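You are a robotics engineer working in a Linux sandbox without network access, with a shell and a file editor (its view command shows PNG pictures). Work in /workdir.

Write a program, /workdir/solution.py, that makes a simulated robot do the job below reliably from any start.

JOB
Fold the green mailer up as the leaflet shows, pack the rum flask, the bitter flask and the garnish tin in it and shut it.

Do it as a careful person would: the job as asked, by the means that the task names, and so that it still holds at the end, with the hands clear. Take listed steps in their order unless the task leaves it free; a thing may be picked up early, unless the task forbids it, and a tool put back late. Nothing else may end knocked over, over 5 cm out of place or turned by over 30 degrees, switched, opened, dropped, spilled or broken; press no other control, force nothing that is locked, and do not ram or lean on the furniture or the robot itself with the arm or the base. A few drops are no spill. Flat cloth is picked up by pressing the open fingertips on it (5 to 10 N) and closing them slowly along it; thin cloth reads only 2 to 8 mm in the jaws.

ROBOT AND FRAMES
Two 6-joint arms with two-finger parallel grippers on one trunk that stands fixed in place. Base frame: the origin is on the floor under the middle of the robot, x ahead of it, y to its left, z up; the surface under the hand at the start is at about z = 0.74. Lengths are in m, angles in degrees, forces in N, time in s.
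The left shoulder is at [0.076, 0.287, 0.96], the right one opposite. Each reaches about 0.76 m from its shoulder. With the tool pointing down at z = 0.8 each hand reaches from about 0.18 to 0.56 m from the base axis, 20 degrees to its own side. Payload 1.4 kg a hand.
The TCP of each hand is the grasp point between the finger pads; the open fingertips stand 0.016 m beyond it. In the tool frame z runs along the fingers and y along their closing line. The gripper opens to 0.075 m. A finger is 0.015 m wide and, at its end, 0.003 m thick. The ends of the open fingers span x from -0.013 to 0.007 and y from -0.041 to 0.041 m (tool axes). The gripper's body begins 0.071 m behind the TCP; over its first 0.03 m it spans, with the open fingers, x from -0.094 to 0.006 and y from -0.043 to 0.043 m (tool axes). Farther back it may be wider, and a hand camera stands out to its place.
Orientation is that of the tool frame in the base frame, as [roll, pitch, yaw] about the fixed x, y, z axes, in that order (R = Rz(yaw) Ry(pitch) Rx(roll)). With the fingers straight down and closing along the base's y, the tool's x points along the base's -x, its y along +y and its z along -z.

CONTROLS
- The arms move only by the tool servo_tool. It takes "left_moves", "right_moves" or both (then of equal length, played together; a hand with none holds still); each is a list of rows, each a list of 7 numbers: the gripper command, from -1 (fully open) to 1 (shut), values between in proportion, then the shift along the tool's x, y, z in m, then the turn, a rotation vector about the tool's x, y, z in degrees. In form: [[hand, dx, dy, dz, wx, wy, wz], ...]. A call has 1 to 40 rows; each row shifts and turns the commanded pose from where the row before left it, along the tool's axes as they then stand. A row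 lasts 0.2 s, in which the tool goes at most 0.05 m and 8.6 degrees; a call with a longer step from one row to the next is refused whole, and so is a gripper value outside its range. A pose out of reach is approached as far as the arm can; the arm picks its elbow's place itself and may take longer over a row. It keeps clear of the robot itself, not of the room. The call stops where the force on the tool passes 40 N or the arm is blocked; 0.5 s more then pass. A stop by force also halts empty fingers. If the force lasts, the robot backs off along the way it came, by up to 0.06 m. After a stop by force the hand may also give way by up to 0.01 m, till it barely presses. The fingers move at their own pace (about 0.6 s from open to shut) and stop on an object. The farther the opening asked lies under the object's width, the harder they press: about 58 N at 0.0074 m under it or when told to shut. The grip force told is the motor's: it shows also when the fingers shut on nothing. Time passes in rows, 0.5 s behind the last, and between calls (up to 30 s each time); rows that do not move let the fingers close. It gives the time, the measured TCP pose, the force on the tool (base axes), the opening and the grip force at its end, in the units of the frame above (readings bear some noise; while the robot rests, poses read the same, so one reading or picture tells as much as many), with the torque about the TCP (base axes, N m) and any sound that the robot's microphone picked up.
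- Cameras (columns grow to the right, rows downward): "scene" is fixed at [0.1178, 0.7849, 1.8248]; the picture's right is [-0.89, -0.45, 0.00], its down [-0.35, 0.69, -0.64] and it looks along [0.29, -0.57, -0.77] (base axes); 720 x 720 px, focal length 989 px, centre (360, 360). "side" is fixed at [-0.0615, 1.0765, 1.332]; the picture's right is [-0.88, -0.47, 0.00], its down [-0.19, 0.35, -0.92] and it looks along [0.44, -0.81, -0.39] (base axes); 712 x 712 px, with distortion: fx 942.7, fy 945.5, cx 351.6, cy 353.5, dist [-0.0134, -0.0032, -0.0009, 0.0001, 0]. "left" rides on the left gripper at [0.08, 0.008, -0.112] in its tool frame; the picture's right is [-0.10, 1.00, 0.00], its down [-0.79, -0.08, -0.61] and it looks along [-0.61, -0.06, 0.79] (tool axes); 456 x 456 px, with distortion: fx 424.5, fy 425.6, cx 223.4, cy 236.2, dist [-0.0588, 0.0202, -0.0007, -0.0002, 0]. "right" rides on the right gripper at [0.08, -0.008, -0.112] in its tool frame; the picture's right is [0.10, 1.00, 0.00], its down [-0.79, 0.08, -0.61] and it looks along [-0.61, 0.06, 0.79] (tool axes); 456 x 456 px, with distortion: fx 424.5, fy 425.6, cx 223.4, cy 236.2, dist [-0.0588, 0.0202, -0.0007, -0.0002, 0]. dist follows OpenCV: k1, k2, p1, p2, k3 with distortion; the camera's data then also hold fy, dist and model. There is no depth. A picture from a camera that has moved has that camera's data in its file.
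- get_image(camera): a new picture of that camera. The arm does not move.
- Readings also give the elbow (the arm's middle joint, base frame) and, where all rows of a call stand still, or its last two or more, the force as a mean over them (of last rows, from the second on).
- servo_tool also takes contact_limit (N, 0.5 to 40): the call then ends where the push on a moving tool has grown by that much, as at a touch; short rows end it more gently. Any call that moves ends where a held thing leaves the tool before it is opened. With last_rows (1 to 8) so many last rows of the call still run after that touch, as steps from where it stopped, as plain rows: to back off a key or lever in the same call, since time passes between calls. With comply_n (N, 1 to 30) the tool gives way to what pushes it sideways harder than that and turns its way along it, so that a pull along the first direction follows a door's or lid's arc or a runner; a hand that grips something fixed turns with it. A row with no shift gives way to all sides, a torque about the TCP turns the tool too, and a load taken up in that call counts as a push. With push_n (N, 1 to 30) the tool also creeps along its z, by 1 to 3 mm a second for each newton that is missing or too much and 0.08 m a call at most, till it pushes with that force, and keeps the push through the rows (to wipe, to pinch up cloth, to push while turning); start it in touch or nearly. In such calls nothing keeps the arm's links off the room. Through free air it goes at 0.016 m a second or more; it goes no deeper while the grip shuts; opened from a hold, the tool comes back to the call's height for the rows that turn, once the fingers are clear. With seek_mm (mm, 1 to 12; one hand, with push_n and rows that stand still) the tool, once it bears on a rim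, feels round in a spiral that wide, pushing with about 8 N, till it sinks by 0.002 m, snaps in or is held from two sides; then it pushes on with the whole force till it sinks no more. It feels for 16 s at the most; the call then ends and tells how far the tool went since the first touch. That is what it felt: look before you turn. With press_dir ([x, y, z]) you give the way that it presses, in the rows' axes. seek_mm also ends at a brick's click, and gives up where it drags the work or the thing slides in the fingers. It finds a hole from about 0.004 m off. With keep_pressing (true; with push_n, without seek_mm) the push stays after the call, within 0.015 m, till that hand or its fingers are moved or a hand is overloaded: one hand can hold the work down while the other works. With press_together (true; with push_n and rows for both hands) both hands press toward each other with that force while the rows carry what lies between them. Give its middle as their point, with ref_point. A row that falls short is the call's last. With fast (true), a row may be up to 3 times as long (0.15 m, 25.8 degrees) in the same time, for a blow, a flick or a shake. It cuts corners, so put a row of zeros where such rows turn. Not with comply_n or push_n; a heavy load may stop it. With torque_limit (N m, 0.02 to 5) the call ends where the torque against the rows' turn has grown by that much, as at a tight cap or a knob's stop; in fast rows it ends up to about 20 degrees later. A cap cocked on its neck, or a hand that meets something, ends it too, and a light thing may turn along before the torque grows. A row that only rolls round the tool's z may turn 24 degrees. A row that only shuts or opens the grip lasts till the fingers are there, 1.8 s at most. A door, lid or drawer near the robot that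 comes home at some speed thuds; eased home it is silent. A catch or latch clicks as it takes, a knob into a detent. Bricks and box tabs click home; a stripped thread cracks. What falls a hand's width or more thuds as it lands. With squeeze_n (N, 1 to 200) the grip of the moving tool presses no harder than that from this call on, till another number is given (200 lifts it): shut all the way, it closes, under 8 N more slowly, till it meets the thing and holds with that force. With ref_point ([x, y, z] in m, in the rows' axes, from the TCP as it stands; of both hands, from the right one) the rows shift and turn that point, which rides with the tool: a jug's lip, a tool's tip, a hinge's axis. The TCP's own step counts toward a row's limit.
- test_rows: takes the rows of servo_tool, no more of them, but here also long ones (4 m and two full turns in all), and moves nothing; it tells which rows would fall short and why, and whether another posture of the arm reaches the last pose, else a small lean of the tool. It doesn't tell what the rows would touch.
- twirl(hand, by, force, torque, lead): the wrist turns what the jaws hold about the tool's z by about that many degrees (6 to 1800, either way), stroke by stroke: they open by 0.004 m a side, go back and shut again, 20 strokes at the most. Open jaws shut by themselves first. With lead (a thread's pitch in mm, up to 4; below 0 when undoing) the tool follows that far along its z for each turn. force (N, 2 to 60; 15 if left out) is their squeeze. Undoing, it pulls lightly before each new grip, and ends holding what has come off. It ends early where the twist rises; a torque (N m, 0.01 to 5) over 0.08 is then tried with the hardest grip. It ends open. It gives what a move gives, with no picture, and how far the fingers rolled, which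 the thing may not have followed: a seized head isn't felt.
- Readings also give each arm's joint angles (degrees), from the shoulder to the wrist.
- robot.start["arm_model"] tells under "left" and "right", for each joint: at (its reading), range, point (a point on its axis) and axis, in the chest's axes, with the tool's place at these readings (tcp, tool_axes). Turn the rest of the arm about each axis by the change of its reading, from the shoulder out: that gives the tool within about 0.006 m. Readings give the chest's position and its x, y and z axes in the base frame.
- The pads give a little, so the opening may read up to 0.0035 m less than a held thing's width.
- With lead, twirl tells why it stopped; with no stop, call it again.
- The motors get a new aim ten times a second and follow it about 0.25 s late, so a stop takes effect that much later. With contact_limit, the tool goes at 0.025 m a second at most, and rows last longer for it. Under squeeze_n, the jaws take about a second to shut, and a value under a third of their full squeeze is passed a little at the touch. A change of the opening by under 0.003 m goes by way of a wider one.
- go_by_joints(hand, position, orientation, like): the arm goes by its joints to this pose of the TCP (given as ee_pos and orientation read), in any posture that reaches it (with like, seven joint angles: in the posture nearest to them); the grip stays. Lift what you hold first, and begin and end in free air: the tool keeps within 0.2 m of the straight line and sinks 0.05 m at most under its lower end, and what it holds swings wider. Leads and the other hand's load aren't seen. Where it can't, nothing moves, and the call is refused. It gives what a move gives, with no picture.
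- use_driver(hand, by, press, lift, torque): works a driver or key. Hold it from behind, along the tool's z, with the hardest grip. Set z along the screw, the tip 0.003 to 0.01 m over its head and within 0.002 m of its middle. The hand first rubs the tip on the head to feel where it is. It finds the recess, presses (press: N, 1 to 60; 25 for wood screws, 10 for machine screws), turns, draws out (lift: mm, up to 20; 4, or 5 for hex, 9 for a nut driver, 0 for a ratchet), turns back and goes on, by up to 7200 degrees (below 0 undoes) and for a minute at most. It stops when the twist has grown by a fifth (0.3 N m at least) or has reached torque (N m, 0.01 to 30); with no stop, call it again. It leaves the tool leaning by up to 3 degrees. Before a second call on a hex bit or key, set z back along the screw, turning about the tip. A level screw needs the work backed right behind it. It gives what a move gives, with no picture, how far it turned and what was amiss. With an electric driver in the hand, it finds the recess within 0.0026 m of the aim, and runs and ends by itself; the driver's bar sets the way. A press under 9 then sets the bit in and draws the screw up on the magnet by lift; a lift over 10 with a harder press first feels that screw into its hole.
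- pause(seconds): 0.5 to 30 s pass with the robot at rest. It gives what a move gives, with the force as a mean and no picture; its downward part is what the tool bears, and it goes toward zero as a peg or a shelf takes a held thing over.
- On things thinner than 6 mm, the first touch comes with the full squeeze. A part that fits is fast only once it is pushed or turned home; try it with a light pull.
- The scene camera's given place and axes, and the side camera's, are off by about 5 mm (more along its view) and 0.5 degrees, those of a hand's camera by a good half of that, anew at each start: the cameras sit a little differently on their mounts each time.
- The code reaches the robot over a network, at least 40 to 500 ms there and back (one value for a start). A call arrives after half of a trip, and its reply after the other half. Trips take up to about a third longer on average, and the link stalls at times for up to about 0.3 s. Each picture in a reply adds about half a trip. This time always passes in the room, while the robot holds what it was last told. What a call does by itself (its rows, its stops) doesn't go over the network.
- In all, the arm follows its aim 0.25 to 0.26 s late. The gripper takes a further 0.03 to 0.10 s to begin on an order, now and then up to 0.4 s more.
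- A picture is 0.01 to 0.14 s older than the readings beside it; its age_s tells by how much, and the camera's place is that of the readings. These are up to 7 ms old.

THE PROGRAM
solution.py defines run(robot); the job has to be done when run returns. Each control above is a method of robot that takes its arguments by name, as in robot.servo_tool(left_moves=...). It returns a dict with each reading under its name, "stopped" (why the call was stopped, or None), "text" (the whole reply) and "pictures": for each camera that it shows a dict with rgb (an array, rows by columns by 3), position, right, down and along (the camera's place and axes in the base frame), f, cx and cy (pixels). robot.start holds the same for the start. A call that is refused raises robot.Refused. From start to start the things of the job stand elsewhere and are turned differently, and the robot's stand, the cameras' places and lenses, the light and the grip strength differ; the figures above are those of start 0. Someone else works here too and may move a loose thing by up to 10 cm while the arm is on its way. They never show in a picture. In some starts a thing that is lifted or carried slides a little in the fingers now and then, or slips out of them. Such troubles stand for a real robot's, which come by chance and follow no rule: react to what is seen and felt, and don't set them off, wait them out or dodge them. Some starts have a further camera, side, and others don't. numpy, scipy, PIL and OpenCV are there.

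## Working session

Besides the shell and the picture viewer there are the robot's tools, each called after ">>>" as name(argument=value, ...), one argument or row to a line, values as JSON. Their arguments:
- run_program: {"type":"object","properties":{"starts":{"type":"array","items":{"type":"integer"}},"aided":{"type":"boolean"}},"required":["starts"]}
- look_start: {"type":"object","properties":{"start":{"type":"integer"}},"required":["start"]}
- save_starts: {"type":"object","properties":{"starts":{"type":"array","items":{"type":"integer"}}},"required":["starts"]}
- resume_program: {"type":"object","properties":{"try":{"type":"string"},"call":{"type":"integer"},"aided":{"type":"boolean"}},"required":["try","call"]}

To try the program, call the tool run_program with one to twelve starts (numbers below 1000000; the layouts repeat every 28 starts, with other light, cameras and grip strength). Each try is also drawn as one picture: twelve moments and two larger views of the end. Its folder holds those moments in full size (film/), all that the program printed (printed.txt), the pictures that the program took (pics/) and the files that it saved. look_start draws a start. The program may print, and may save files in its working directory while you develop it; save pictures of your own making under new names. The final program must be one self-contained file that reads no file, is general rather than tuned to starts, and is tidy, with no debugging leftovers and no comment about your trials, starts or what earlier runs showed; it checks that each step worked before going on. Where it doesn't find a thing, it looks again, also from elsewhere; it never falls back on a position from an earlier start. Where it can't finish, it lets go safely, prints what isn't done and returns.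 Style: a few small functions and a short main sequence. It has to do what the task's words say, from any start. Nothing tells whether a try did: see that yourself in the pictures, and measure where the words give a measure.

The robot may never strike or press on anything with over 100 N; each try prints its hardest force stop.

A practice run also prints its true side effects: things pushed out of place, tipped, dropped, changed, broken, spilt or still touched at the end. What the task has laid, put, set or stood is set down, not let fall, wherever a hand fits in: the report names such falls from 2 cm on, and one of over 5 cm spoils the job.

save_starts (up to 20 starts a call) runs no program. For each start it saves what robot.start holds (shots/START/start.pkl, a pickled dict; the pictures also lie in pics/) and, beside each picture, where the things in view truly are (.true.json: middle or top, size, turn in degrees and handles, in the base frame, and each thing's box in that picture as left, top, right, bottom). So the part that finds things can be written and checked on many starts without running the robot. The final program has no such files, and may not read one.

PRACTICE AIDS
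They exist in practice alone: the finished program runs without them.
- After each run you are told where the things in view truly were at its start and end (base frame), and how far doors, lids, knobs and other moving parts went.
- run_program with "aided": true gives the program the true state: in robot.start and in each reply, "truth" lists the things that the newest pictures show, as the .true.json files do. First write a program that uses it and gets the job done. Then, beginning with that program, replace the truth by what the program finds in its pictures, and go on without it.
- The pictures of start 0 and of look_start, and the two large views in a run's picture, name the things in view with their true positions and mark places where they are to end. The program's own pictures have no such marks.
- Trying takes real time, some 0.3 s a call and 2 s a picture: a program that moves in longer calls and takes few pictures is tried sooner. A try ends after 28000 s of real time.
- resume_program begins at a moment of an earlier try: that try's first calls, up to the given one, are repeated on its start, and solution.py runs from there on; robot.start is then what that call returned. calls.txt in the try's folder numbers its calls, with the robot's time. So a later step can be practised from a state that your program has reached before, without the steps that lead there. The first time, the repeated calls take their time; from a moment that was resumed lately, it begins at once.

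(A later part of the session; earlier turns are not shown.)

>>> run_program(
  starts=[252,253,271,272,261,257,255,258,262,265,268,275],
  aided=false,
)

```text
start 252: the program ran to its end; ended at 1107 s after 556 calls; force stops 0; side effects: none; picture: runs/087_start252/film.png
truly, at the start (base frame, m): green mailer middle [0.439, 0.19, 0.741], turned -125.0 degrees; rum flask middle [0.498, -0.172, 0.76], turned 4.0 degrees; green mailer inside top [0.442, 0.188, 0.743], turned -125.0 degrees; bitter flask middle [0.59, -0.165, 0.76], turned 0.0 degrees; garnish tin middle [0.682, -0.159, 0.759], turned 7.0 degrees; green mailer right front ear middle [0.299, 0.141, 0.741], turned to -0.0 degrees (shut 90.0, open 0.0); green mailer right outer wall middle [0.365, 0.084, 0.741], turned to -0.0 degrees (shut 90.0, open 0.0); green mailer right wall top middle [0.345, 0.055, 0.741], turned to 0.0 degrees (shut 90.0, open 0.0); green mailer right inner wall middle [0.326, 0.027, 0.741], turned to 0.0 degrees (shut 90.0, open 0.0); green mailer front wall middle [0.367, 0.24, 0.741], turned to 0.0 degrees (shut 90.0, open 0.0); green mailer right back ear middle [0.442, 0.043, 0.741], turned to 0.0 degrees (shut 90.0, open 0.0); green mailer back wall middle [0.511, 0.14, 0.741], turned to -0.0 degrees (shut 90.0, open 0.0); green mailer left front ear middle [0.436, 0.338, 0.741], turned to -0.0 degrees (shut 90.0, open 0.0); green mailer right lid wing middle [0.52, 0.0, 0.741], turned to 0.0 degrees (shut 90.0, open 0.0); green mailer left outer wall middle [0.513, 0.297, 0.741], turned to -0.0 degrees (shut 90.0, open 0.0); green mailer lid middle [0.582, 0.091, 0.741], turned to -0.0 degrees (shut 90.0, open 0.0)
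truly, at the end (base frame, m): green mailer middle [0.392, 0.162, 0.741], turned -62.0 degrees; rum flask middle [0.367, 0.212, 0.753], turned -61.0 degrees; green mailer inside top [0.396, 0.164, 0.743], turned -62.0 degrees; bitter flask middle [0.394, 0.165, 0.753], turned -60.0 degrees; garnish tin middle [0.428, 0.114, 0.752], turned 117.0 degrees; goods board middle [0.59, -0.165, 0.745], turned -86.0 degrees; green mailer right front ear middle [0.406, 0.062, 0.774], turned to 89.5 degrees (shut 90.0, open 0.0); green mailer right wall top middle [0.437, 0.078, 0.804], turned to 92.2 degrees (shut 90.0, open 0.0); green mailer left wall top middle [0.348, 0.246, 0.804], turned to 92.7 degrees (shut 90.0, open 0.0); green mailer right outer wall middle [0.438, 0.075, 0.773], turned to 89.6 degrees (shut 90.0, open 0.0); green mailer left outer wall middle [0.346, 0.249, 0.773], turned to 89.6 degrees (shut 90.0, open 0.0); green mailer left front ear middle [0.318, 0.23, 0.774], turned to 89.5 degrees (shut 90.0, open 0.0); green mailer right inner wall middle [0.435, 0.081, 0.773], turned to 87.1 degrees (shut 90.0, open 0.0); green mailer right lid wing middle [0.433, 0.086, 0.78], turned to 92.2 degrees (shut 90.0, open 0.0); green mailer left inner wall middle [0.35, 0.243, 0.773], turned to 86.6 degrees (shut 90.0, open 0.0); green mailer left lid wing middle [0.352, 0.24, 0.78], turned to 89.0 degrees (shut 90.0, open 0.0)
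truly, parts that move: green mailer right front ear turns from 90 (shut) to 0 (open) degrees: -0 at the start, -0 to 158.3 on the way, 89.5 at the end; green mailer right outer wall turns from 90 (shut) to 0 (open) degrees: -0 at the start, -0 to 90.4 on the way, 89.6 at the end; green mailer right wall top turns from 90 (shut) to 0 (open) degrees: 0 at the start, 0 to 97.7 on the way, 92.2 at the end; green mailer right inner wall turns from 90 (shut) to 0 (open) degrees: 0 at the start, 0 to 111.1 on the way, 87.1 at the end; green mailer front wall turns from 90 (shut) to 0 (open) degrees: 0 at the start, 0 to 89.5 on the way, 84.6 at the end; green mailer right back ear turns from 90 (shut) to 0 (open) degrees: 0 at the start, -57.3 to 163.3 on the way, 89.5 at the end; green mailer back wall turns from 90 (shut) to 0 (open) degrees: -0 at the start, -0.1 to 156.7 on the way, 91.2 at the end; green mailer left front ear turns from 90 (shut) to 0 (open) degrees: -0 at the start, -0 to 168.9 on the way, 89.5 at the end
The mailer is folded, packed and shut.

start 253: the program ran to its end; ended at 1148 s after 575 calls; force stops 0; side effects: none; picture: runs/087_start253/film.png
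truly, at the start (base frame, m): green mailer middle [0.439, 0.292, 0.741], turned -46.0 degrees; rum flask middle [0.405, -0.092, 0.76], turned -15.0 degrees; green mailer inside top [0.442, 0.294, 0.743], turned -46.0 degrees; bitter flask middle [0.494, -0.116, 0.76], turned -19.0 degrees; garnish tin middle [0.583, -0.141, 0.759], turned -12.0 degrees; green mailer front wall middle [0.376, 0.231, 0.741], turned to 0.0 degrees (shut 90.0, open 0.0); green mailer left front ear middle [0.294, 0.318, 0.741], turned to -0.0 degrees (shut 90.0, open 0.0); green mailer right front ear middle [0.46, 0.145, 0.741], turned to -0.0 degrees (shut 90.0, open 0.0); green mailer left outer wall middle [0.349, 0.385, 0.741], turned to -0.0 degrees (shut 90.0, open 0.0); green mailer right outer wall middle [0.529, 0.198, 0.741], turned to -0.0 degrees (shut 90.0, open 0.0); green mailer left wall top middle [0.325, 0.411, 0.741], turned to 0.0 degrees (shut 90.0, open 0.0); green mailer right wall top middle [0.554, 0.173, 0.741], turned to 0.0 degrees (shut 90.0, open 0.0); green mailer left inner wall middle [0.301, 0.435, 0.741], turned to 0.0 degrees (shut 90.0, open 0.0); green mailer back wall middle [0.503, 0.353, 0.741], turned to -0.0 degrees (shut 90.0, open 0.0); green mailer right inner wall middle [0.577, 0.148, 0.741], turned to 0.0 degrees (shut 90.0, open 0.0); green mailer left back ear middle [0.419, 0.438, 0.741], turned to 0.0 degrees (shut 90.0, open 0.0)
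truly, at the end (base frame, m): green mailer middle [0.384, 0.154, 0.741], turned -62.0 degrees; rum flask middle [0.356, 0.207, 0.753], turned -62.0 degrees; green mailer inside top [0.387, 0.156, 0.743], turned -62.0 degrees; bitter flask middle [0.381, 0.165, 0.753], turned -62.0 degrees; garnish tin middle [0.41, 0.108, 0.752], turned -63.0 degrees; goods board middle [0.494, -0.116, 0.745], turned -105.0 degrees; green mailer left wall top middle [0.339, 0.238, 0.804], turned to 92.8 degrees (shut 90.0, open 0.0); green mailer left outer wall middle [0.337, 0.241, 0.773], turned to 89.6 degrees (shut 90.0, open 0.0); green mailer left back ear middle [0.366, 0.252, 0.771], turned to 89.5 degrees (shut 90.0, open 0.0); green mailer left front ear middle [0.309, 0.221, 0.774], turned to 89.5 degrees (shut 90.0, open 0.0); green mailer left inner wall middle [0.341, 0.234, 0.773], turned to 86.6 degrees (shut 90.0, open 0.0); green mailer left lid wing middle [0.344, 0.23, 0.78], turned to 91.7 degrees (shut 90.0, open 0.0); green mailer right front ear middle [0.398, 0.054, 0.774], turned to 89.5 degrees (shut 90.0, open 0.0); green mailer right wall top middle [0.429, 0.07, 0.804], turned to 92.2 degrees (shut 90.0, open 0.0); green mailer right outer wall middle [0.43, 0.067, 0.773], turned to 89.6 degrees (shut 90.0, open 0.0); green mailer right inner wall middle [0.427, 0.073, 0.773], turned to 87.2 degrees (shut 90.0, open 0.0)
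truly, parts that move: green mailer front wall turns from 90 (shut) to 0 (open) degrees: 0 at the start, 0 to 89.7 on the way, 84.6 at the end; green mailer left front ear turns from 90 (shut) to 0 (open) degrees: -0 at the start, -0 to 164.2 on the way, 89.5 at the end; green mailer right front ear turns from 90 (shut) to 0 (open) degrees: -0 at the start, -0 to 163.3 on the way, 89.5 at the end; green mailer left outer wall turns from 90 (shut) to 0 (open) degrees: -0 at the start, -0.1 to 90.4 on the way, 89.6 at the end; green mailer right outer wall turns from 90 (shut) to 0 (open) degrees: -0 at the start, -0 to 90.4 on the way, 89.6 at the end; green mailer left wall top turns from 90 (shut) to 0 (open) degrees: 0 at the start, -0.1 to 98.4 on the way, 92.8 at the end; green mailer right wall top turns from 90 (shut) to 0 (open) degrees: 0 at the start, 0 to 97.9 on the way, 92.2 at the end; green mailer left inner wall turns from 90 (shut) to 0 (open) degrees: 0 at the start, 0 to 109.8 on the way, 86.6 at the end
While trying to shut the lid: the tuck flap has come out again.
The mailer is folded, packed and shut.

start 271: the program ran to its end; ended at 1229 s after 649 calls; force stops 0; side effects: none; picture: runs/087_start271/film.png
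truly, at the start (base frame, m): green mailer middle [0.485, 0.241, 0.741], turned -112.0 degrees; rum flask middle [0.752, -0.112, 0.76], turned 179.0 degrees; green mailer inside top [0.489, 0.239, 0.743], turned -112.0 degrees; bitter flask middle [0.66, -0.11, 0.76], turned 175.0 degrees; garnish tin middle [0.568, -0.108, 0.759], turned -178.0 degrees; green mailer right front ear middle [0.36, 0.163, 0.741], turned to -0.0 degrees (shut 90.0, open 0.0); green mailer front wall middle [0.404, 0.274, 0.741], turned to 0.0 degrees (shut 90.0, open 0.0); green mailer right outer wall middle [0.436, 0.121, 0.741], turned to -0.0 degrees (shut 90.0, open 0.0); green mailer right wall top middle [0.423, 0.089, 0.741], turned to 0.0 degrees (shut 90.0, open 0.0); green mailer right inner wall middle [0.41, 0.057, 0.741], turned to 0.0 degrees (shut 90.0, open 0.0); green mailer right back ear middle [0.52, 0.097, 0.741], turned to 0.0 degrees (shut 90.0, open 0.0); green mailer left front ear middle [0.451, 0.385, 0.741], turned to -0.0 degrees (shut 90.0, open 0.0); green mailer back wall middle [0.567, 0.208, 0.741], turned to -0.0 degrees (shut 90.0, open 0.0); green mailer left outer wall middle [0.535, 0.361, 0.741], turned to -0.0 degrees (shut 90.0, open 0.0); green mailer left wall top middle [0.548, 0.394, 0.741], turned to 0.0 degrees (shut 90.0, open 0.0); green mailer right lid wing middle [0.605, 0.073, 0.741], turned to 0.0 degrees (shut 90.0, open 0.0)
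truly, at the end (base frame, m): green mailer middle [0.405, 0.163, 0.741], turned -61.0 degrees; rum flask middle [0.439, 0.117, 0.753], turned 115.0 degrees; green mailer inside top [0.409, 0.165, 0.743], turned -61.0 degrees; bitter flask middle [0.409, 0.172, 0.753], turned 119.0 degrees; garnish tin middle [0.383, 0.212, 0.752], turned 117.0 degrees; green mailer left wall top middle [0.36, 0.247, 0.804], turned to 93.3 degrees (shut 90.0, open 0.0); green mailer left outer wall middle [0.358, 0.249, 0.773], turned to 89.6 degrees (shut 90.0, open 0.0); green mailer left back ear middle [0.387, 0.261, 0.771], turned to 89.5 degrees (shut 90.0, open 0.0); green mailer left inner wall middle [0.361, 0.243, 0.773], turned to 86.0 degrees (shut 90.0, open 0.0); green mailer left lid wing middle [0.365, 0.239, 0.779], turned to 91.8 degrees (shut 90.0, open 0.0); green mailer left front ear middle [0.329, 0.23, 0.774], turned to 89.5 degrees (shut 90.0, open 0.0); green mailer right front ear middle [0.421, 0.063, 0.774], turned to 89.5 degrees (shut 90.0, open 0.0); green mailer lid middle [0.405, 0.163, 0.802], turned to 91.0 degrees (shut 90.0, open 0.0); green mailer right wall top middle [0.451, 0.079, 0.805], turned to 80.4 degrees (shut 90.0, open 0.0); green mailer back wall middle [0.454, 0.19, 0.773], turned to 91.2 degrees (shut 90.0, open 0.0); green mailer right outer wall middle [0.452, 0.077, 0.773], turned to 89.6 degrees (shut 90.0, open 0.0)
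truly, parts that move: green mailer right front ear turns from 90 (shut) to 0 (open) degrees: -0 at the start, -0 to 158.2 on the way, 89.5 at the end; green mailer front wall turns from 90 (shut) to 0 (open) degrees: 0 at the start, 0 to 89.4 on the way, 84.8 at the end; green mailer right outer wall turns from 90 (shut) to 0 (open) degrees: -0 at the start, -0 to 90.4 on the way, 89.6 at the end; green mailer right wall top turns from 90 (shut) to 0 (open) degrees: 0 at the start, 0 to 82.5 on the way, 80.4 at the end; green mailer right inner wall turns from 90 (shut) to 0 (open) degrees: 0 at the start, 0 to 108.4 on the way, 98.9 at the end; green mailer right back ear turns from 90 (shut) to 0 (open) degrees: 0 at the start, -43.7 to 143.3 on the way, 89.5 at the end; green mailer left front ear turns from 90 (shut) to 0 (open) degrees: -0 at the start, -0 to 166 on the way, 89.5 at the end; green mailer back wall turns from 90 (shut) to 0 (open) degrees: -0 at the start, -0.1 to 119.6 on the way, 91.2 at the end
While trying to pack the goods: the bitter flask is not in the hand.
The mailer is folded, packed and shut.

start 272: the program ran to its end; ended at 1041 s after 527 calls; force stops 0; side effects: none; picture: runs/087_start272/film.png
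truly, at the start (base frame, m): green mailer middle [0.459, 0.158, 0.741], turned -22.0 degrees; rum flask middle [0.478, -0.378, 0.76], turned 123.0 degrees; green mailer inside top [0.461, 0.162, 0.743], turned -22.0 degrees; bitter flask middle [0.428, -0.301, 0.76], turned 119.0 degrees; garnish tin middle [0.378, -0.224, 0.759], turned 126.0 degrees; green mailer left front ear middle [0.315, 0.123, 0.741], turned to -0.0 degrees (shut 90.0, open 0.0); goods board middle [0.428, -0.301, 0.745], turned 33.0 degrees; green mailer front wall middle [0.426, 0.077, 0.741], turned to 0.0 degrees (shut 90.0, open 0.0); green mailer left outer wall middle [0.339, 0.207, 0.741], turned to -0.0 degrees (shut 90.0, open 0.0); green mailer left wall top middle [0.307, 0.22, 0.741], turned to 0.0 degrees (shut 90.0, open 0.0); green mailer left inner wall middle [0.275, 0.233, 0.741], turned to 0.0 degrees (shut 90.0, open 0.0); green mailer left back ear middle [0.381, 0.283, 0.741], turned to 0.0 degrees (shut 90.0, open 0.0); green mailer right front ear middle [0.538, 0.032, 0.741], turned to -0.0 degrees (shut 90.0, open 0.0); green mailer back wall middle [0.493, 0.24, 0.741], turned to -0.0 degrees (shut 90.0, open 0.0); green mailer right outer wall middle [0.58, 0.109, 0.741], turned to -0.0 degrees (shut 90.0, open 0.0); green mailer right wall top middle [0.612, 0.096, 0.741], turned to 0.0 degrees (shut 90.0, open 0.0)
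truly, at the end (base frame, m): green mailer middle [0.389, 0.158, 0.741], turned -63.0 degrees; rum flask middle [0.361, 0.206, 0.753], turned 118.0 degrees; green mailer inside top [0.392, 0.16, 0.743], turned -63.0 degrees; bitter flask middle [0.388, 0.168, 0.753], turned 115.0 degrees; garnish tin middle [0.415, 0.111, 0.752], turned 117.0 degrees; goods board middle [0.428, -0.301, 0.745], turned 33.0 degrees; green mailer left wall top middle [0.345, 0.242, 0.804], turned to 92.9 degrees (shut 90.0, open 0.0); green mailer left outer wall middle [0.343, 0.245, 0.773], turned to 89.6 degrees (shut 90.0, open 0.0); green mailer left back ear middle [0.372, 0.256, 0.771], turned to 89.5 degrees (shut 90.0, open 0.0); green mailer left inner wall middle [0.347, 0.239, 0.773], turned to 86.5 degrees (shut 90.0, open 0.0); green mailer left lid wing middle [0.35, 0.235, 0.779], turned to 91.4 degrees (shut 90.0, open 0.0); green mailer left front ear middle [0.315, 0.227, 0.774], turned to 89.5 degrees (shut 90.0, open 0.0); green mailer right front ear middle [0.402, 0.058, 0.774], turned to 89.5 degrees (shut 90.0, open 0.0); green mailer lid middle [0.389, 0.158, 0.802], turned to 91.2 degrees (shut 90.0, open 0.0); green mailer right wall top middle [0.432, 0.073, 0.804], turned to 92.9 degrees (shut 90.0, open 0.0); green mailer back wall middle [0.438, 0.183, 0.773], turned to 91.2 degrees (shut 90.0, open 0.0)
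truly, parts that move: green mailer left front ear turns from 90 (shut) to 0 (open) degrees: -0 at the start, -0 to 164.7 on the way, 89.5 at the end; green mailer front wall turns from 90 (shut) to 0 (open) degrees: 0 at the start, 0 to 89.5 on the way, 85.1 at the end; green mailer left outer wall turns from 90 (shut) to 0 (open) degrees: -0 at the start, -0.1 to 90.4 on the way, 89.6 at the end; green mailer left wall top turns from 90 (shut) to 0 (open) degrees: 0 at the start, -0.1 to 98.1 on the way, 92.9 at the end; green mailer left inner wall turns from 90 (shut) to 0 (open) degrees: 0 at the start, -0.1 to 108.8 on the way, 86.5 at the end; green mailer left back ear turns from 90 (shut) to 0 (open) degrees: 0 at the start, -50.1 to 167.9 on the way, 89.5 at the end; green mailer right front ear turns from 90 (shut) to 0 (open) degrees: -0 at the start, -0 to 163.6 on the way, 89.5 at the end; green mailer back wall turns from 90 (shut) to 0 (open) degrees: -0 at the start, -0.1 to 121.1 on the way, 91.2 at the end
The mailer is folded, packed and shut.

start 261: the program ran to its end; ended at 1022 s after 538 calls; force stops 0; side effects: none; picture: runs/087_start261/film.png
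truly, at the start (base frame, m): green mailer middle [0.444, 0.153, 0.741], turned -111.0 degrees; rum flask middle [0.465, -0.206, 0.76], turned 28.0 degrees; green mailer inside top [0.448, 0.152, 0.743], turned -111.0 degrees; bitter flask middle [0.547, -0.164, 0.76], turned 24.0 degrees; garnish tin middle [0.628, -0.121, 0.759], turned 31.0 degrees; green mailer front wall middle [0.362, 0.184, 0.741], turned to 0.0 degrees (shut 90.0, open 0.0); green mailer right front ear middle [0.321, 0.071, 0.741], turned to -0.0 degrees (shut 90.0, open 0.0); green mailer left front ear middle [0.405, 0.296, 0.741], turned to -0.0 degrees (shut 90.0, open 0.0); green mailer right outer wall middle [0.398, 0.032, 0.741], turned to -0.0 degrees (shut 90.0, open 0.0); green mailer right wall top middle [0.386, -0.001, 0.741], turned to 0.0 degrees (shut 90.0, open 0.0); green mailer left outer wall middle [0.49, 0.275, 0.741], turned to -0.0 degrees (shut 90.0, open 0.0); green mailer back wall middle [0.527, 0.122, 0.741], turned to -0.0 degrees (shut 90.0, open 0.0); green mailer right inner wall middle [0.374, -0.033, 0.741], turned to 0.0 degrees (shut 90.0, open 0.0); green mailer right back ear middle [0.483, 0.011, 0.741], turned to 0.0 degrees (shut 90.0, open 0.0); green mailer left wall top middle [0.502, 0.308, 0.741], turned to 0.0 degrees (shut 90.0, open 0.0); green mailer left back ear middle [0.567, 0.235, 0.741], turned to 0.0 degrees (shut 90.0, open 0.0)
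truly, at the end (base frame, m): green mailer middle [0.397, 0.161, 0.741], turned -61.0 degrees; rum flask middle [0.374, 0.214, 0.753], turned 120.0 degrees; green mailer inside top [0.4, 0.163, 0.743], turned -61.0 degrees; bitter flask middle [0.394, 0.175, 0.753], turned -56.0 degrees; garnish tin middle [0.433, 0.119, 0.752], turned 118.0 degrees; green mailer left wall top middle [0.35, 0.244, 0.804], turned to 92.8 degrees (shut 90.0, open 0.0); green mailer left outer wall middle [0.348, 0.247, 0.773], turned to 89.6 degrees (shut 90.0, open 0.0); green mailer left back ear middle [0.377, 0.259, 0.771], turned to 89.5 degrees (shut 90.0, open 0.0); green mailer left inner wall middle [0.352, 0.241, 0.773], turned to 86.5 degrees (shut 90.0, open 0.0); green mailer left lid wing middle [0.355, 0.237, 0.78], turned to 90.9 degrees (shut 90.0, open 0.0); green mailer left front ear middle [0.32, 0.227, 0.774], turned to 89.5 degrees (shut 90.0, open 0.0); goods board middle [0.547, -0.164, 0.745], turned -62.0 degrees; green mailer right front ear middle [0.414, 0.061, 0.774], turned to 89.5 degrees (shut 90.0, open 0.0); green mailer lid middle [0.397, 0.161, 0.803], turned to 90.6 degrees (shut 90.0, open 0.0); green mailer back wall middle [0.445, 0.188, 0.773], turned to 91.2 degrees (shut 90.0, open 0.0); green mailer right wall top middle [0.444, 0.078, 0.804], turned to 92.6 degrees (shut 90.0, open 0.0)
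truly, parts that move: green mailer front wall turns from 90 (shut) to 0 (open) degrees: 0 at the start, 0 to 89.3 on the way, 84.7 at the end; green mailer right front ear turns from 90 (shut) to 0 (open) degrees: -0 at the start, -0 to 166.5 on the way, 89.5 at the end; green mailer left front ear turns from 90 (shut) to 0 (open) degrees: -0 at the start, -0 to 166.8 on the way, 89.5 at the end; green mailer right outer wall turns from 90 (shut) to 0 (open) degrees: -0 at the start, -0 to 90.4 on the way, 89.6 at the end; green mailer right wall top turns from 90 (shut) to 0 (open) degrees: 0 at the start, -0.1 to 98 on the way, 92.6 at the end; green mailer left outer wall turns from 90 (shut) to 0 (open) degrees: -0 at the start, -0.1 to 90.4 on the way, 89.6 at the end; green mailer back wall turns from 90 (shut) to 0 (open) degrees: -0 at the start, -0.1 to 156.7 on the way, 91.2 at the end; green mailer right inner wall turns from 90 (shut) to 0 (open) degrees: 0 at the start, 0 to 108.1 on the way, 86.8 at the end
The mailer is folded, packed and shut.

start 257: the program ran to its end; ended at 1107 s after 613 calls; force stops 0; side effects: none; picture: runs/087_start257/film.png
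truly, at the start (base frame, m): green mailer middle [0.351, 0.167, 0.741], turned -86.0 degrees; rum flask middle [0.523, -0.368, 0.76], turned 149.0 degrees; green mailer inside top [0.355, 0.167, 0.743], turned -86.0 degrees; bitter flask middle [0.444, -0.321, 0.76], turned 145.0 degrees; garnish tin middle [0.365, -0.274, 0.759], turned 152.0 degrees; green mailer right front ear middle [0.272, 0.041, 0.741], turned to -0.0 degrees (shut 90.0, open 0.0); green mailer right outer wall middle [0.359, 0.037, 0.741], turned to -0.0 degrees (shut 90.0, open 0.0); green mailer front wall middle [0.263, 0.161, 0.741], turned to 0.0 degrees (shut 90.0, open 0.0); green mailer right wall top middle [0.362, 0.002, 0.741], turned to 0.0 degrees (shut 90.0, open 0.0); green mailer right inner wall middle [0.364, -0.032, 0.741], turned to 0.0 degrees (shut 90.0, open 0.0); green mailer right back ear middle [0.445, 0.053, 0.741], turned to 0.0 degrees (shut 90.0, open 0.0); green mailer back wall middle [0.439, 0.172, 0.741], turned to -0.0 degrees (shut 90.0, open 0.0); green mailer left front ear middle [0.257, 0.281, 0.741], turned to -0.0 degrees (shut 90.0, open 0.0); green mailer left outer wall middle [0.343, 0.297, 0.741], turned to -0.0 degrees (shut 90.0, open 0.0); green mailer right lid wing middle [0.533, 0.068, 0.741], turned to 0.0 degrees (shut 90.0, open 0.0); green mailer left wall top middle [0.34, 0.331, 0.741], turned to 0.0 degrees (shut 90.0, open 0.0)
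truly, at the end (base frame, m): green mailer middle [0.383, 0.158, 0.741], turned -62.0 degrees; rum flask middle [0.357, 0.21, 0.753], turned 117.0 degrees; green mailer inside top [0.386, 0.16, 0.743], turned -62.0 degrees; bitter flask middle [0.383, 0.169, 0.753], turned 114.0 degrees; garnish tin middle [0.413, 0.114, 0.752], turned 117.0 degrees; goods board middle [0.444, -0.321, 0.745], turned 59.0 degrees; green mailer right front ear middle [0.398, 0.058, 0.774], turned to 89.5 degrees (shut 90.0, open 0.0); green mailer right wall top middle [0.428, 0.074, 0.804], turned to 92.7 degrees (shut 90.0, open 0.0); green mailer right outer wall middle [0.43, 0.071, 0.773], turned to 89.6 degrees (shut 90.0, open 0.0); green mailer right inner wall middle [0.426, 0.077, 0.773], turned to 86.6 degrees (shut 90.0, open 0.0); green mailer right lid wing middle [0.425, 0.082, 0.779], turned to 89.7 degrees (shut 90.0, open 0.0); green mailer right back ear middle [0.455, 0.089, 0.771], turned to 89.5 degrees (shut 90.0, open 0.0); green mailer front wall middle [0.331, 0.129, 0.773], turned to 84.7 degrees (shut 90.0, open 0.0); green mailer tuck flap middle [0.335, 0.132, 0.772], turned to 88.3 degrees (shut 90.0, open 0.0)
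truly, parts that move: green mailer right front ear turns from 90 (shut) to 0 (open) degrees: -0 at the start, -0 to 167.6 on the way, 89.5 at the end; green mailer right outer wall turns from 90 (shut) to 0 (open) degrees: -0 at the start, -0 to 90.4 on the way, 89.6 at the end; green mailer front wall turns from 90 (shut) to 0 (open) degrees: 0 at the start, 0 to 89.4 on the way, 84.7 at the end; green mailer right wall top turns from 90 (shut) to 0 (open) degrees: 0 at the start, -0.1 to 99 on the way, 92.7 at the end; green mailer right inner wall turns from 90 (shut) to 0 (open) degrees: 0 at the start, -0.1 to 107.4 on the way, 86.6 at the end; green mailer right back ear turns from 90 (shut) to 0 (open) degrees: 0 at the start, -45.2 to 164 on the way, 89.5 at the end; green mailer back wall turns from 90 (shut) to 0 (open) degrees: -0 at the start, -0.1 to 119.9 on the way, 91.2 at the end; green mailer left front ear turns from 90 (shut) to 0 (open) degrees: -0 at the start, -0 to 164.7 on the way, 89.5 at the end
While trying to pack the goods: the garnish tin may have moved.
The mailer is folded, packed and shut.

start 255: the program ran to its end; ended at 1104 s after 577 calls; force stops 0; side effects: none; picture: runs/087_start255/film.png
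truly, at the start (base frame, m): green mailer middle [0.349, 0.117, 0.741], turned -96.0 degrees; rum flask middle [0.448, -0.361, 0.76], turned 114.0 degrees; green mailer inside top [0.353, 0.116, 0.743], turned -96.0 degrees; bitter flask middle [0.41, -0.277, 0.76], turned 110.0 degrees; garnish tin middle [0.372, -0.194, 0.759], turned 117.0 degrees; green mailer right front ear middle [0.25, 0.007, 0.741], turned to -0.0 degrees (shut 90.0, open 0.0); green mailer front wall middle [0.262, 0.126, 0.741], turned to 0.0 degrees (shut 90.0, open 0.0); green mailer right outer wall middle [0.335, -0.012, 0.741], turned to -0.0 degrees (shut 90.0, open 0.0); green mailer right wall top middle [0.331, -0.047, 0.741], turned to 0.0 degrees (shut 90.0, open 0.0); goods board middle [0.41, -0.277, 0.745], turned 24.0 degrees; green mailer right inner wall middle [0.328, -0.081, 0.741], turned to 0.0 degrees (shut 90.0, open 0.0); green mailer right back ear middle [0.422, -0.012, 0.741], turned to 0.0 degrees (shut 90.0, open 0.0); green mailer back wall middle [0.437, 0.107, 0.741], turned to -0.0 degrees (shut 90.0, open 0.0); green mailer left front ear middle [0.276, 0.245, 0.741], turned to -0.0 degrees (shut 90.0, open 0.0); green mailer left outer wall middle [0.363, 0.246, 0.741], turned to -0.0 degrees (shut 90.0, open 0.0); green mailer left wall top middle [0.367, 0.281, 0.741], turned to 0.0 degrees (shut 90.0, open 0.0)
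truly, at the end (base frame, m): green mailer middle [0.398, 0.164, 0.741], turned -61.0 degrees; rum flask middle [0.376, 0.215, 0.753], turned 120.0 degrees; green mailer inside top [0.401, 0.166, 0.743], turned -61.0 degrees; bitter flask middle [0.402, 0.171, 0.753], turned 117.0 degrees; garnish tin middle [0.428, 0.117, 0.752], turned 118.0 degrees; goods board middle [0.411, -0.277, 0.745], turned 24.0 degrees; green mailer left wall top middle [0.352, 0.248, 0.804], turned to 92.8 degrees (shut 90.0, open 0.0); green mailer left outer wall middle [0.351, 0.251, 0.773], turned to 89.6 degrees (shut 90.0, open 0.0); green mailer left back ear middle [0.379, 0.262, 0.771], turned to 89.5 degrees (shut 90.0, open 0.0); green mailer left inner wall middle [0.354, 0.244, 0.773], turned to 86.5 degrees (shut 90.0, open 0.0); green mailer left lid wing middle [0.357, 0.241, 0.78], turned to 89.6 degrees (shut 90.0, open 0.0); green mailer left front ear middle [0.322, 0.231, 0.774], turned to 89.5 degrees (shut 90.0, open 0.0); green mailer right front ear middle [0.413, 0.064, 0.774], turned to 89.5 degrees (shut 90.0, open 0.0); green mailer lid middle [0.398, 0.164, 0.803], turned to 90.3 degrees (shut 90.0, open 0.0); green mailer right wall top middle [0.444, 0.081, 0.804], turned to 92.3 degrees (shut 90.0, open 0.0); green mailer back wall middle [0.447, 0.191, 0.773], turned to 91.2 degrees (shut 90.0, open 0.0)
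truly, parts that move: green mailer right front ear turns from 90 (shut) to 0 (open) degrees: -0 at the start, -0 to 163.3 on the way, 89.5 at the end; green mailer front wall turns from 90 (shut) to 0 (open) degrees: 0 at the start, 0 to 89.1 on the way, 84.7 at the end; green mailer right outer wall turns from 90 (shut) to 0 (open) degrees: -0 at the start, -0 to 90.4 on the way, 89.6 at the end; green mailer right wall top turns from 90 (shut) to 0 (open) degrees: 0 at the start, 0 to 96.9 on the way, 92.3 at the end; green mailer right inner wall turns from 90 (shut) to 0 (open) degrees: 0 at the start, 0 to 107.2 on the way, 87 at the end; green mailer right back ear turns from 90 (shut) to 0 (open) degrees: 0 at the start, -56.7 to 166.8 on the way, 89.5 at the end; green mailer back wall turns from 90 (shut) to 0 (open) degrees: -0 at the start, -0.1 to 156.4 on the way, 91.2 at the end; green mailer left front ear turns from 90 (shut) to 0 (open) degrees: -0 at the start, -0 to 167.2 on the way, 89.5 at the end
The mailer is folded, packed and shut.

start 258: the program ran to its end; ended at 964 s after 517 calls; force stops 0; side effects: none; picture: runs/087_start258/film.png
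truly, at the start (base frame, m): green mailer middle [0.396, -0.02, 0.741], turned -69.0 degrees; rum flask middle [0.341, -0.348, 0.76], turned -26.0 degrees; green mailer inside top [0.399, -0.019, 0.743], turned -69.0 degrees; bitter flask middle [0.424, -0.388, 0.76], turned -30.0 degrees; garnish tin middle [0.506, -0.429, 0.759], turned -23.0 degrees; green mailer front wall middle [0.313, -0.051, 0.741], turned to 0.0 degrees (shut 90.0, open 0.0); goods board middle [0.424, -0.388, 0.745], turned -116.0 degrees; green mailer left front ear middle [0.272, 0.062, 0.741], turned to -0.0 degrees (shut 90.0, open 0.0); green mailer left outer wall middle [0.35, 0.101, 0.741], turned to -0.0 degrees (shut 90.0, open 0.0); green mailer right front ear middle [0.357, -0.163, 0.741], turned to -0.0 degrees (shut 90.0, open 0.0); green mailer left wall top middle [0.338, 0.134, 0.741], turned to 0.0 degrees (shut 90.0, open 0.0); green mailer left inner wall middle [0.326, 0.166, 0.741], turned to 0.0 degrees (shut 90.0, open 0.0); green mailer right outer wall middle [0.441, -0.142, 0.741], turned to -0.0 degrees (shut 90.0, open 0.0); green mailer back wall middle [0.478, 0.01, 0.741], turned to -0.0 degrees (shut 90.0, open 0.0); green mailer right inner wall middle [0.465, -0.207, 0.741], turned to 0.0 degrees (shut 90.0, open 0.0); green mailer left back ear middle [0.435, 0.122, 0.741], turned to 0.0 degrees (shut 90.0, open 0.0)
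truly, at the end (base frame, m): green mailer middle [0.346, 0.13, 0.741], turned -61.0 degrees; rum flask middle [0.321, 0.178, 0.753], turned -61.0 degrees; green mailer inside top [0.349, 0.132, 0.743], turned -61.0 degrees; bitter flask middle [0.348, 0.14, 0.753], turned -61.0 degrees; garnish tin middle [0.382, 0.083, 0.752], turned 119.0 degrees; goods board middle [0.424, -0.388, 0.745], turned -116.0 degrees; green mailer left wall top middle [0.3, 0.214, 0.804], turned to 92.9 degrees (shut 90.0, open 0.0); green mailer left back ear middle [0.327, 0.229, 0.771], turned to 89.5 degrees (shut 90.0, open 0.0); green mailer left outer wall middle [0.298, 0.217, 0.773], turned to 89.6 degrees (shut 90.0, open 0.0); green mailer left inner wall middle [0.301, 0.21, 0.773], turned to 86.5 degrees (shut 90.0, open 0.0); green mailer left lid wing middle [0.304, 0.206, 0.781], turned to 90.9 degrees (shut 90.0, open 0.0); green mailer left front ear middle [0.27, 0.197, 0.774], turned to 89.5 degrees (shut 90.0, open 0.0); green mailer right front ear middle [0.362, 0.031, 0.774], turned to 89.5 degrees (shut 90.0, open 0.0); green mailer right wall top middle [0.392, 0.047, 0.804], turned to 92.4 degrees (shut 90.0, open 0.0); green mailer right outer wall middle [0.394, 0.044, 0.773], turned to 89.6 degrees (shut 90.0, open 0.0); green mailer right lid wing middle [0.388, 0.055, 0.781], turned to 90.7 degrees (shut 90.0, open 0.0)
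truly, parts that move: green mailer front wall turns from 90 (shut) to 0 (open) degrees: 0 at the start, 0 to 89.3 on the way, 84.7 at the end; green mailer left front ear turns from 90 (shut) to 0 (open) degrees: -0 at the start, -0 to 165.4 on the way, 89.5 at the end; green mailer left outer wall turns from 90 (shut) to 0 (open) degrees: -0 at the start, -0.2 to 90.4 on the way, 89.6 at the end; green mailer right front ear turns from 90 (shut) to 0 (open) degrees: -0 at the start, -0 to 159.2 on the way, 89.5 at the end; green mailer left wall top turns from 90 (shut) to 0 (open) degrees: 0 at the start, 0 to 97 on the way, 92.9 at the end; green mailer left inner wall turns from 90 (shut) to 0 (open) degrees: 0 at the start, 0 to 108.4 on the way, 86.5 at the end; green mailer right outer wall turns from 90 (shut) to 0 (open) degrees: -0 at the start, -0 to 90.4 on the way, 89.6 at the end; green mailer back wall turns from 90 (shut) to 0 (open) degrees: -0 at the start, -0.1 to 156.8 on the way, 91.2 at the end
The mailer is folded, packed and shut.

start 262: the program ran to its end; ended at 1207 s after 583 calls; force stops 0; side effects: none; picture: runs/087_start262/film.png
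truly, at the start (base frame, m): green mailer middle [0.383, 0.12, 0.741], turned -52.0 degrees; rum flask middle [0.667, -0.275, 0.76], turned -171.0 degrees; green mailer inside top [0.386, 0.122, 0.743], turned -52.0 degrees; bitter flask middle [0.576, -0.289, 0.76], turned -175.0 degrees; garnish tin middle [0.485, -0.303, 0.759], turned -168.0 degrees; green mailer front wall middle [0.314, 0.066, 0.741], turned to 0.0 degrees (shut 90.0, open 0.0); green mailer left front ear middle [0.241, 0.161, 0.741], turned to -0.0 degrees (shut 90.0, open 0.0); green mailer left outer wall middle [0.303, 0.222, 0.741], turned to -0.0 degrees (shut 90.0, open 0.0); green mailer left wall top middle [0.282, 0.25, 0.741], turned to -0.0 degrees (shut 90.0, open 0.0); green mailer back wall middle [0.452, 0.174, 0.741], turned to -0.0 degrees (shut 90.0, open 0.0); green mailer right front ear middle [0.388, -0.028, 0.741], turned to -0.0 degrees (shut 90.0, open 0.0); green mailer right outer wall middle [0.463, 0.017, 0.741], turned to -0.0 degrees (shut 90.0, open 0.0); green mailer left back ear middle [0.378, 0.268, 0.741], turned to 0.0 degrees (shut 90.0, open 0.0); green mailer left inner wall middle [0.261, 0.277, 0.741], turned to 0.0 degrees (shut 90.0, open 0.0); green mailer right wall top middle [0.484, -0.01, 0.741], turned to 0.0 degrees (shut 90.0, open 0.0); green mailer right back ear middle [0.525, 0.078, 0.741], turned to 0.0 degrees (shut 90.0, open 0.0)
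truly, at the end (base frame, m): green mailer middle [0.392, 0.161, 0.741], turned -62.0 degrees; rum flask middle [0.413, 0.109, 0.753], turned -64.0 degrees; green mailer inside top [0.395, 0.163, 0.743], turned -62.0 degrees; bitter flask middle [0.357, 0.204, 0.753], turned -63.0 degrees; garnish tin middle [0.38, 0.16, 0.752], turned -60.0 degrees; goods board middle [0.577, -0.29, 0.745], turned 99.0 degrees; green mailer right front ear middle [0.405, 0.061, 0.774], turned to 89.5 degrees (shut 90.0, open 0.0)
truly, parts that move: green mailer front wall turns from 90 (shut) to 0 (open) degrees: 0 at the start, 0 to 89.1 on the way, 84.5 at the end; green mailer left front ear turns from 90 (shut) to 0 (open) degrees: -0 at the start, -0 to 166.1 on the way, 89.5 at the end; green mailer left outer wall turns from 90 (shut) to 0 (open) degrees: -0 at the start, -0.1 to 90.4 on the way, 89.6 at the end; green mailer left wall top turns from 90 (shut) to 0 (open) degrees: -0 at the start, -0.1 to 98.4 on the way, 92.5 at the end; green mailer back wall turns from 90 (shut) to 0 (open) degrees: -0 at the start, -0.1 to 156.6 on the way, 90.5 at the end; green mailer right front ear turns from 90 (shut) to 0 (open) degrees: -0 at the start, -0 to 163.2 on the way, 89.5 at the end; green mailer right outer wall turns from 90 (shut) to 0 (open) degrees: -0 at the start, -0 to 90.4 on the way, 89.6 at the end; green mailer left back ear turns from 90 (shut) to 0 (open) degrees: 0 at the start, -60.2 to 166.7 on the way, 89.5 at the end
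Stopped: could not shut the lid. Not done: shut the lid.

start 265: the program ran to its end; ended at 1082 s after 581 calls; force stops 0; side effects: none; picture: runs/087_start265/film.png
truly, at the start (base frame, m): green mailer middle [0.526, 0.268, 0.741], turned 45.0 degrees; rum flask middle [0.515, -0.189, 0.76], turned 81.0 degrees; green mailer inside top [0.523, 0.271, 0.743], turned 45.0 degrees; bitter flask middle [0.529, -0.098, 0.76], turned 77.0 degrees; garnish tin middle [0.543, -0.008, 0.759], turned 84.0 degrees; green mailer left back ear middle [0.379, 0.245, 0.741], turned to 0.0 degrees (shut 90.0, open 0.0); green mailer left wall top middle [0.409, 0.152, 0.741], turned to 0.0 degrees (shut 90.0, open 0.0); green mailer left inner wall middle [0.384, 0.128, 0.741], turned to 0.0 degrees (shut 90.0, open 0.0); green mailer left outer wall middle [0.433, 0.176, 0.741], turned to -0.0 degrees (shut 90.0, open 0.0); green mailer left lid wing middle [0.324, 0.315, 0.741], turned to 0.0 degrees (shut 90.0, open 0.0); green mailer back wall middle [0.464, 0.331, 0.741], turned to -0.0 degrees (shut 90.0, open 0.0); green mailer left front ear middle [0.501, 0.122, 0.741], turned to -0.0 degrees (shut 90.0, open 0.0); green mailer lid middle [0.403, 0.392, 0.741], turned to -0.0 degrees (shut 90.0, open 0.0); goods board middle [0.529, -0.098, 0.745], turned -9.0 degrees; green mailer front wall middle [0.587, 0.206, 0.741], turned to 0.0 degrees (shut 90.0, open 0.0); green mailer tuck flap middle [0.345, 0.451, 0.741], turned to -0.0 degrees (shut 90.0, open 0.0)
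truly, at the end (base frame, m): green mailer middle [0.406, 0.16, 0.741], turned -60.0 degrees; rum flask middle [0.379, 0.205, 0.753], turned 118.0 degrees; green mailer inside top [0.41, 0.162, 0.743], turned -60.0 degrees; bitter flask middle [0.406, 0.166, 0.753], turned 116.0 degrees; garnish tin middle [0.435, 0.11, 0.752], turned 119.0 degrees; goods board middle [0.529, -0.1, 0.745], turned -9.0 degrees; green mailer left wall top middle [0.359, 0.243, 0.804], turned to 92.7 degrees (shut 90.0, open 0.0); green mailer left outer wall middle [0.358, 0.245, 0.773], turned to 89.6 degrees (shut 90.0, open 0.0); green mailer left back ear middle [0.386, 0.258, 0.771], turned to 89.5 degrees (shut 90.0, open 0.0); green mailer left front ear middle [0.329, 0.225, 0.774], turned to 89.5 degrees (shut 90.0, open 0.0); green mailer left inner wall middle [0.361, 0.239, 0.773], turned to 86.7 degrees (shut 90.0, open 0.0); green mailer left lid wing middle [0.364, 0.236, 0.779], turned to 90.7 degrees (shut 90.0, open 0.0); green mailer right front ear middle [0.423, 0.06, 0.774], turned to 89.5 degrees (shut 90.0, open 0.0); green mailer right wall top middle [0.453, 0.077, 0.804], turned to 92.2 degrees (shut 90.0, open 0.0); green mailer right outer wall middle [0.455, 0.074, 0.773], turned to 89.6 degrees (shut 90.0, open 0.0); green mailer right inner wall middle [0.451, 0.08, 0.773], turned to 87.2 degrees (shut 90.0, open 0.0)
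truly, parts that move: green mailer left back ear turns from 90 (shut) to 0 (open) degrees: 0 at the start, -59.2 to 165.5 on the way, 89.5 at the end; green mailer left wall top turns from 90 (shut) to 0 (open) degrees: 0 at the start, -0.1 to 98.2 on the way, 92.7 at the end; green mailer left inner wall turns from 90 (shut) to 0 (open) degrees: 0 at the start, -0.1 to 107.1 on the way, 86.7 at the end; green mailer left outer wall turns from 90 (shut) to 0 (open) degrees: -0 at the start, -0.1 to 90.4 on the way, 89.6 at the end; green mailer left lid wing turns from 90 (shut) to 0 (open) degrees: 0 at the start, -1.7 to 164.2 on the way, 90.7 at the end; green mailer back wall turns from 90 (shut) to 0 (open) degrees: -0 at the start, -0.1 to 156.3 on the way, 91.2 at the end; green mailer left front ear turns from 90 (shut) to 0 (open) degrees: -0 at the start, -0 to 167 on the way, 89.5 at the end; green mailer lid turns from 90 (shut) to 0 (open) degrees: -0 at the start, -1.4 to 91.2 on the way, 91.2 at the end
While trying to pack the goods: the garnish tin is not in the hand.
The mailer is folded, packed and shut.

start 268: the program ran to its end; ended at 1113 s after 545 calls; force stops 0; side effects: none; picture: runs/087_start268/film.png
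truly, at the start (base frame, m): green mailer middle [0.4, 0.126, 0.741], turned -111.0 degrees; rum flask middle [0.437, -0.239, 0.76], turned -28.0 degrees; green mailer inside top [0.404, 0.125, 0.743], turned -111.0 degrees; bitter flask middle [0.519, -0.281, 0.76], turned -32.0 degrees; garnish tin middle [0.6, -0.324, 0.759], turned -25.0 degrees; green mailer right front ear middle [0.277, 0.044, 0.741], turned to -0.0 degrees (shut 90.0, open 0.0); green mailer right outer wall middle [0.354, 0.004, 0.741], turned to -0.0 degrees (shut 90.0, open 0.0); green mailer right wall top middle [0.342, -0.028, 0.741], turned to 0.0 degrees (shut 90.0, open 0.0); green mailer front wall middle [0.318, 0.157, 0.741], turned to 0.0 degrees (shut 90.0, open 0.0); green mailer right inner wall middle [0.33, -0.06, 0.741], turned to 0.0 degrees (shut 90.0, open 0.0); green mailer right back ear middle [0.439, -0.016, 0.741], turned to 0.0 degrees (shut 90.0, open 0.0); green mailer back wall middle [0.483, 0.095, 0.741], turned to -0.0 degrees (shut 90.0, open 0.0); green mailer left front ear middle [0.361, 0.269, 0.741], turned to -0.0 degrees (shut 90.0, open 0.0); green mailer left outer wall middle [0.446, 0.248, 0.741], turned to -0.0 degrees (shut 90.0, open 0.0); green mailer right lid wing middle [0.525, -0.038, 0.741], turned to 0.0 degrees (shut 90.0, open 0.0); green mailer lid middle [0.563, 0.065, 0.741], turned to -0.0 degrees (shut 90.0, open 0.0)
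truly, at the end (base frame, m): green mailer middle [0.395, 0.157, 0.741], turned -61.0 degrees; rum flask middle [0.371, 0.202, 0.753], turned -59.0 degrees; green mailer inside top [0.399, 0.159, 0.743], turned -61.0 degrees; bitter flask middle [0.395, 0.167, 0.753], turned -59.0 degrees; garnish tin middle [0.431, 0.113, 0.752], turned -62.0 degrees; goods board middle [0.518, -0.281, 0.745], turned -118.0 degrees; green mailer left wall top middle [0.349, 0.24, 0.804], turned to 93.0 degrees (shut 90.0, open 0.0); green mailer left outer wall middle [0.347, 0.243, 0.773], turned to 89.6 degrees (shut 90.0, open 0.0); green mailer left back ear middle [0.376, 0.255, 0.771], turned to 89.5 degrees (shut 90.0, open 0.0); green mailer left front ear middle [0.319, 0.223, 0.774], turned to 89.5 degrees (shut 90.0, open 0.0); green mailer left inner wall middle [0.351, 0.237, 0.773], turned to 86.3 degrees (shut 90.0, open 0.0); green mailer left lid wing middle [0.353, 0.233, 0.78], turned to 90.9 degrees (shut 90.0, open 0.0); green mailer right front ear middle [0.412, 0.057, 0.774], turned to 89.5 degrees (shut 90.0, open 0.0); green mailer right wall top middle [0.442, 0.074, 0.804], turned to 92.1 degrees (shut 90.0, open 0.0); green mailer right outer wall middle [0.444, 0.071, 0.773], turned to 89.6 degrees (shut 90.0, open 0.0); green mailer right inner wall middle [0.44, 0.077, 0.773], turned to 87.3 degrees (shut 90.0, open 0.0)
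truly, parts that move: green mailer right front ear turns from 90 (shut) to 0 (open) degrees: -0 at the start, -0 to 158 on the way, 89.5 at the end; green mailer right outer wall turns from 90 (shut) to 0 (open) degrees: -0 at the start, -0 to 90.4 on the way, 89.6 at the end; green mailer right wall top turns from 90 (shut) to 0 (open) degrees: 0 at the start, -0.1 to 98.2 on the way, 92.1 at the end; green mailer front wall turns from 90 (shut) to 0 (open) degrees: 0 at the start, 0 to 89.5 on the way, 84.6 at the end; green mailer right inner wall turns from 90 (shut) to 0 (open) degrees: 0 at the start, -0.1 to 109.4 on the way, 87.3 at the end; green mailer right back ear turns from 90 (shut) to 0 (open) degrees: 0 at the start, -57 to 165.4 on the way, 89.5 at the end; green mailer back wall turns from 90 (shut) to 0 (open) degrees: -0 at the start, -0.1 to 156.6 on the way, 91.2 at the end; green mailer left front ear turns from 90 (shut) to 0 (open) degrees: -0 at the start, -0 to 166.1 on the way, 89.5 at the end
The mailer is folded, packed and shut.

start 275: the program ran to its end; ended at 1223 s after 540 calls; force stops 0; side effects: none; picture: runs/087_start275/film.png
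truly, at the start (base frame, m): green mailer middle [0.43, 0.259, 0.741], turned -86.0 degrees; rum flask middle [0.396, -0.161, 0.76], turned 20.0 degrees; green mailer inside top [0.434, 0.259, 0.743], turned -86.0 degrees; bitter flask middle [0.482, -0.13, 0.76], turned 16.0 degrees; garnish tin middle [0.569, -0.098, 0.759], turned 23.0 degrees; green mailer front wall middle [0.342, 0.253, 0.741], turned to 0.0 degrees (shut 90.0, open 0.0); green mailer right front ear middle [0.353, 0.133, 0.741], turned to -0.0 degrees (shut 90.0, open 0.0); green mailer right outer wall middle [0.44, 0.13, 0.741], turned to -0.0 degrees (shut 90.0, open 0.0); green mailer left front ear middle [0.334, 0.372, 0.741], turned to -0.0 degrees (shut 90.0, open 0.0); green mailer right wall top middle [0.442, 0.095, 0.741], turned to 0.0 degrees (shut 90.0, open 0.0); green mailer left outer wall middle [0.42, 0.389, 0.741], turned to -0.0 degrees (shut 90.0, open 0.0); green mailer back wall middle [0.518, 0.266, 0.741], turned to -0.0 degrees (shut 90.0, open 0.0); green mailer right inner wall middle [0.445, 0.061, 0.741], turned to 0.0 degrees (shut 90.0, open 0.0); green mailer right back ear middle [0.525, 0.146, 0.741], turned to 0.0 degrees (shut 90.0, open 0.0); green mailer left wall top middle [0.417, 0.424, 0.741], turned to 0.0 degrees (shut 90.0, open 0.0); green mailer left back ear middle [0.507, 0.385, 0.741], turned to 0.0 degrees (shut 90.0, open 0.0)
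truly, at the end (base frame, m): green mailer middle [0.389, 0.158, 0.741], turned -62.0 degrees; rum flask middle [0.36, 0.203, 0.753], turned -61.0 degrees; green mailer inside top [0.392, 0.16, 0.743], turned -62.0 degrees; bitter flask middle [0.386, 0.166, 0.753], turned -60.0 degrees; garnish tin middle [0.422, 0.112, 0.752], turned -63.0 degrees; goods board middle [0.482, -0.13, 0.745], turned -70.0 degrees; green mailer right front ear middle [0.404, 0.058, 0.774], turned to 89.5 degrees (shut 90.0, open 0.0); green mailer right wall top middle [0.434, 0.074, 0.804], turned to 91.9 degrees (shut 90.0, open 0.0); green mailer right outer wall middle [0.436, 0.071, 0.773], turned to 89.6 degrees (shut 90.0, open 0.0); green mailer left wall top middle [0.343, 0.242, 0.804], turned to 92.7 degrees (shut 90.0, open 0.0); green mailer right inner wall middle [0.432, 0.077, 0.773], turned to 87.4 degrees (shut 90.0, open 0.0); green mailer right lid wing middle [0.43, 0.082, 0.78], turned to 91.8 degrees (shut 90.0, open 0.0); green mailer left outer wall middle [0.342, 0.244, 0.773], turned to 89.6 degrees (shut 90.0, open 0.0); green mailer left front ear middle [0.313, 0.225, 0.774], turned to 89.5 degrees (shut 90.0, open 0.0); green mailer left inner wall middle [0.345, 0.238, 0.773], turned to 86.7 degrees (shut 90.0, open 0.0); green mailer left back ear middle [0.371, 0.256, 0.771], turned to 89.5 degrees (shut 90.0, open 0.0)
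truly, parts that move: green mailer front wall turns from 90 (shut) to 0 (open) degrees: 0 at the start, 0 to 89.3 on the way, 84.5 at the end; green mailer right front ear turns from 90 (shut) to 0 (open) degrees: -0 at the start, -0 to 162.3 on the way, 89.5 at the end; green mailer right outer wall turns from 90 (shut) to 0 (open) degrees: -0 at the start, -0 to 90.4 on the way, 89.6 at the end; green mailer left front ear turns from 90 (shut) to 0 (open) degrees: -0 at the start, -0 to 164.3 on the way, 89.5 at the end; green mailer right wall top turns from 90 (shut) to 0 (open) degrees: 0 at the start, 0 to 98.3 on the way, 91.9 at the end; green mailer left outer wall turns from 90 (shut) to 0 (open) degrees: -0 at the start, -0.1 to 90.4 on the way, 89.6 at the end; green mailer back wall turns from 90 (shut) to 0 (open) degrees: -0 at the start, -0.1 to 156.4 on the way, 91.2 at the end; green mailer right inner wall turns from 90 (shut) to 0 (open) degrees: 0 at the start, 0 to 109 on the way, 87.4 at the end
The mailer is folded, packed and shut.
```

```bash
cd /workdir; cmp solution.py /tmp/sol_087.py; ls -d runs/08[7-9]*; ls runs/087_start252/film
```

```text
runs/087_start252
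runs/087_start253
runs/087_start255
runs/087_start257
runs/087_start258
runs/087_start261
runs/087_start262
runs/087_start265
runs/087_start268
runs/087_start271
runs/087_start272
runs/087_start275
00_0s.png
01_129s.png
02_192s.png
03_346s.png
04_502s.png
05_644s.png
06_768s.png
07_837s.png
08_897s.png
09_1011s.png
10_1047s.png
11_1107s.png
```

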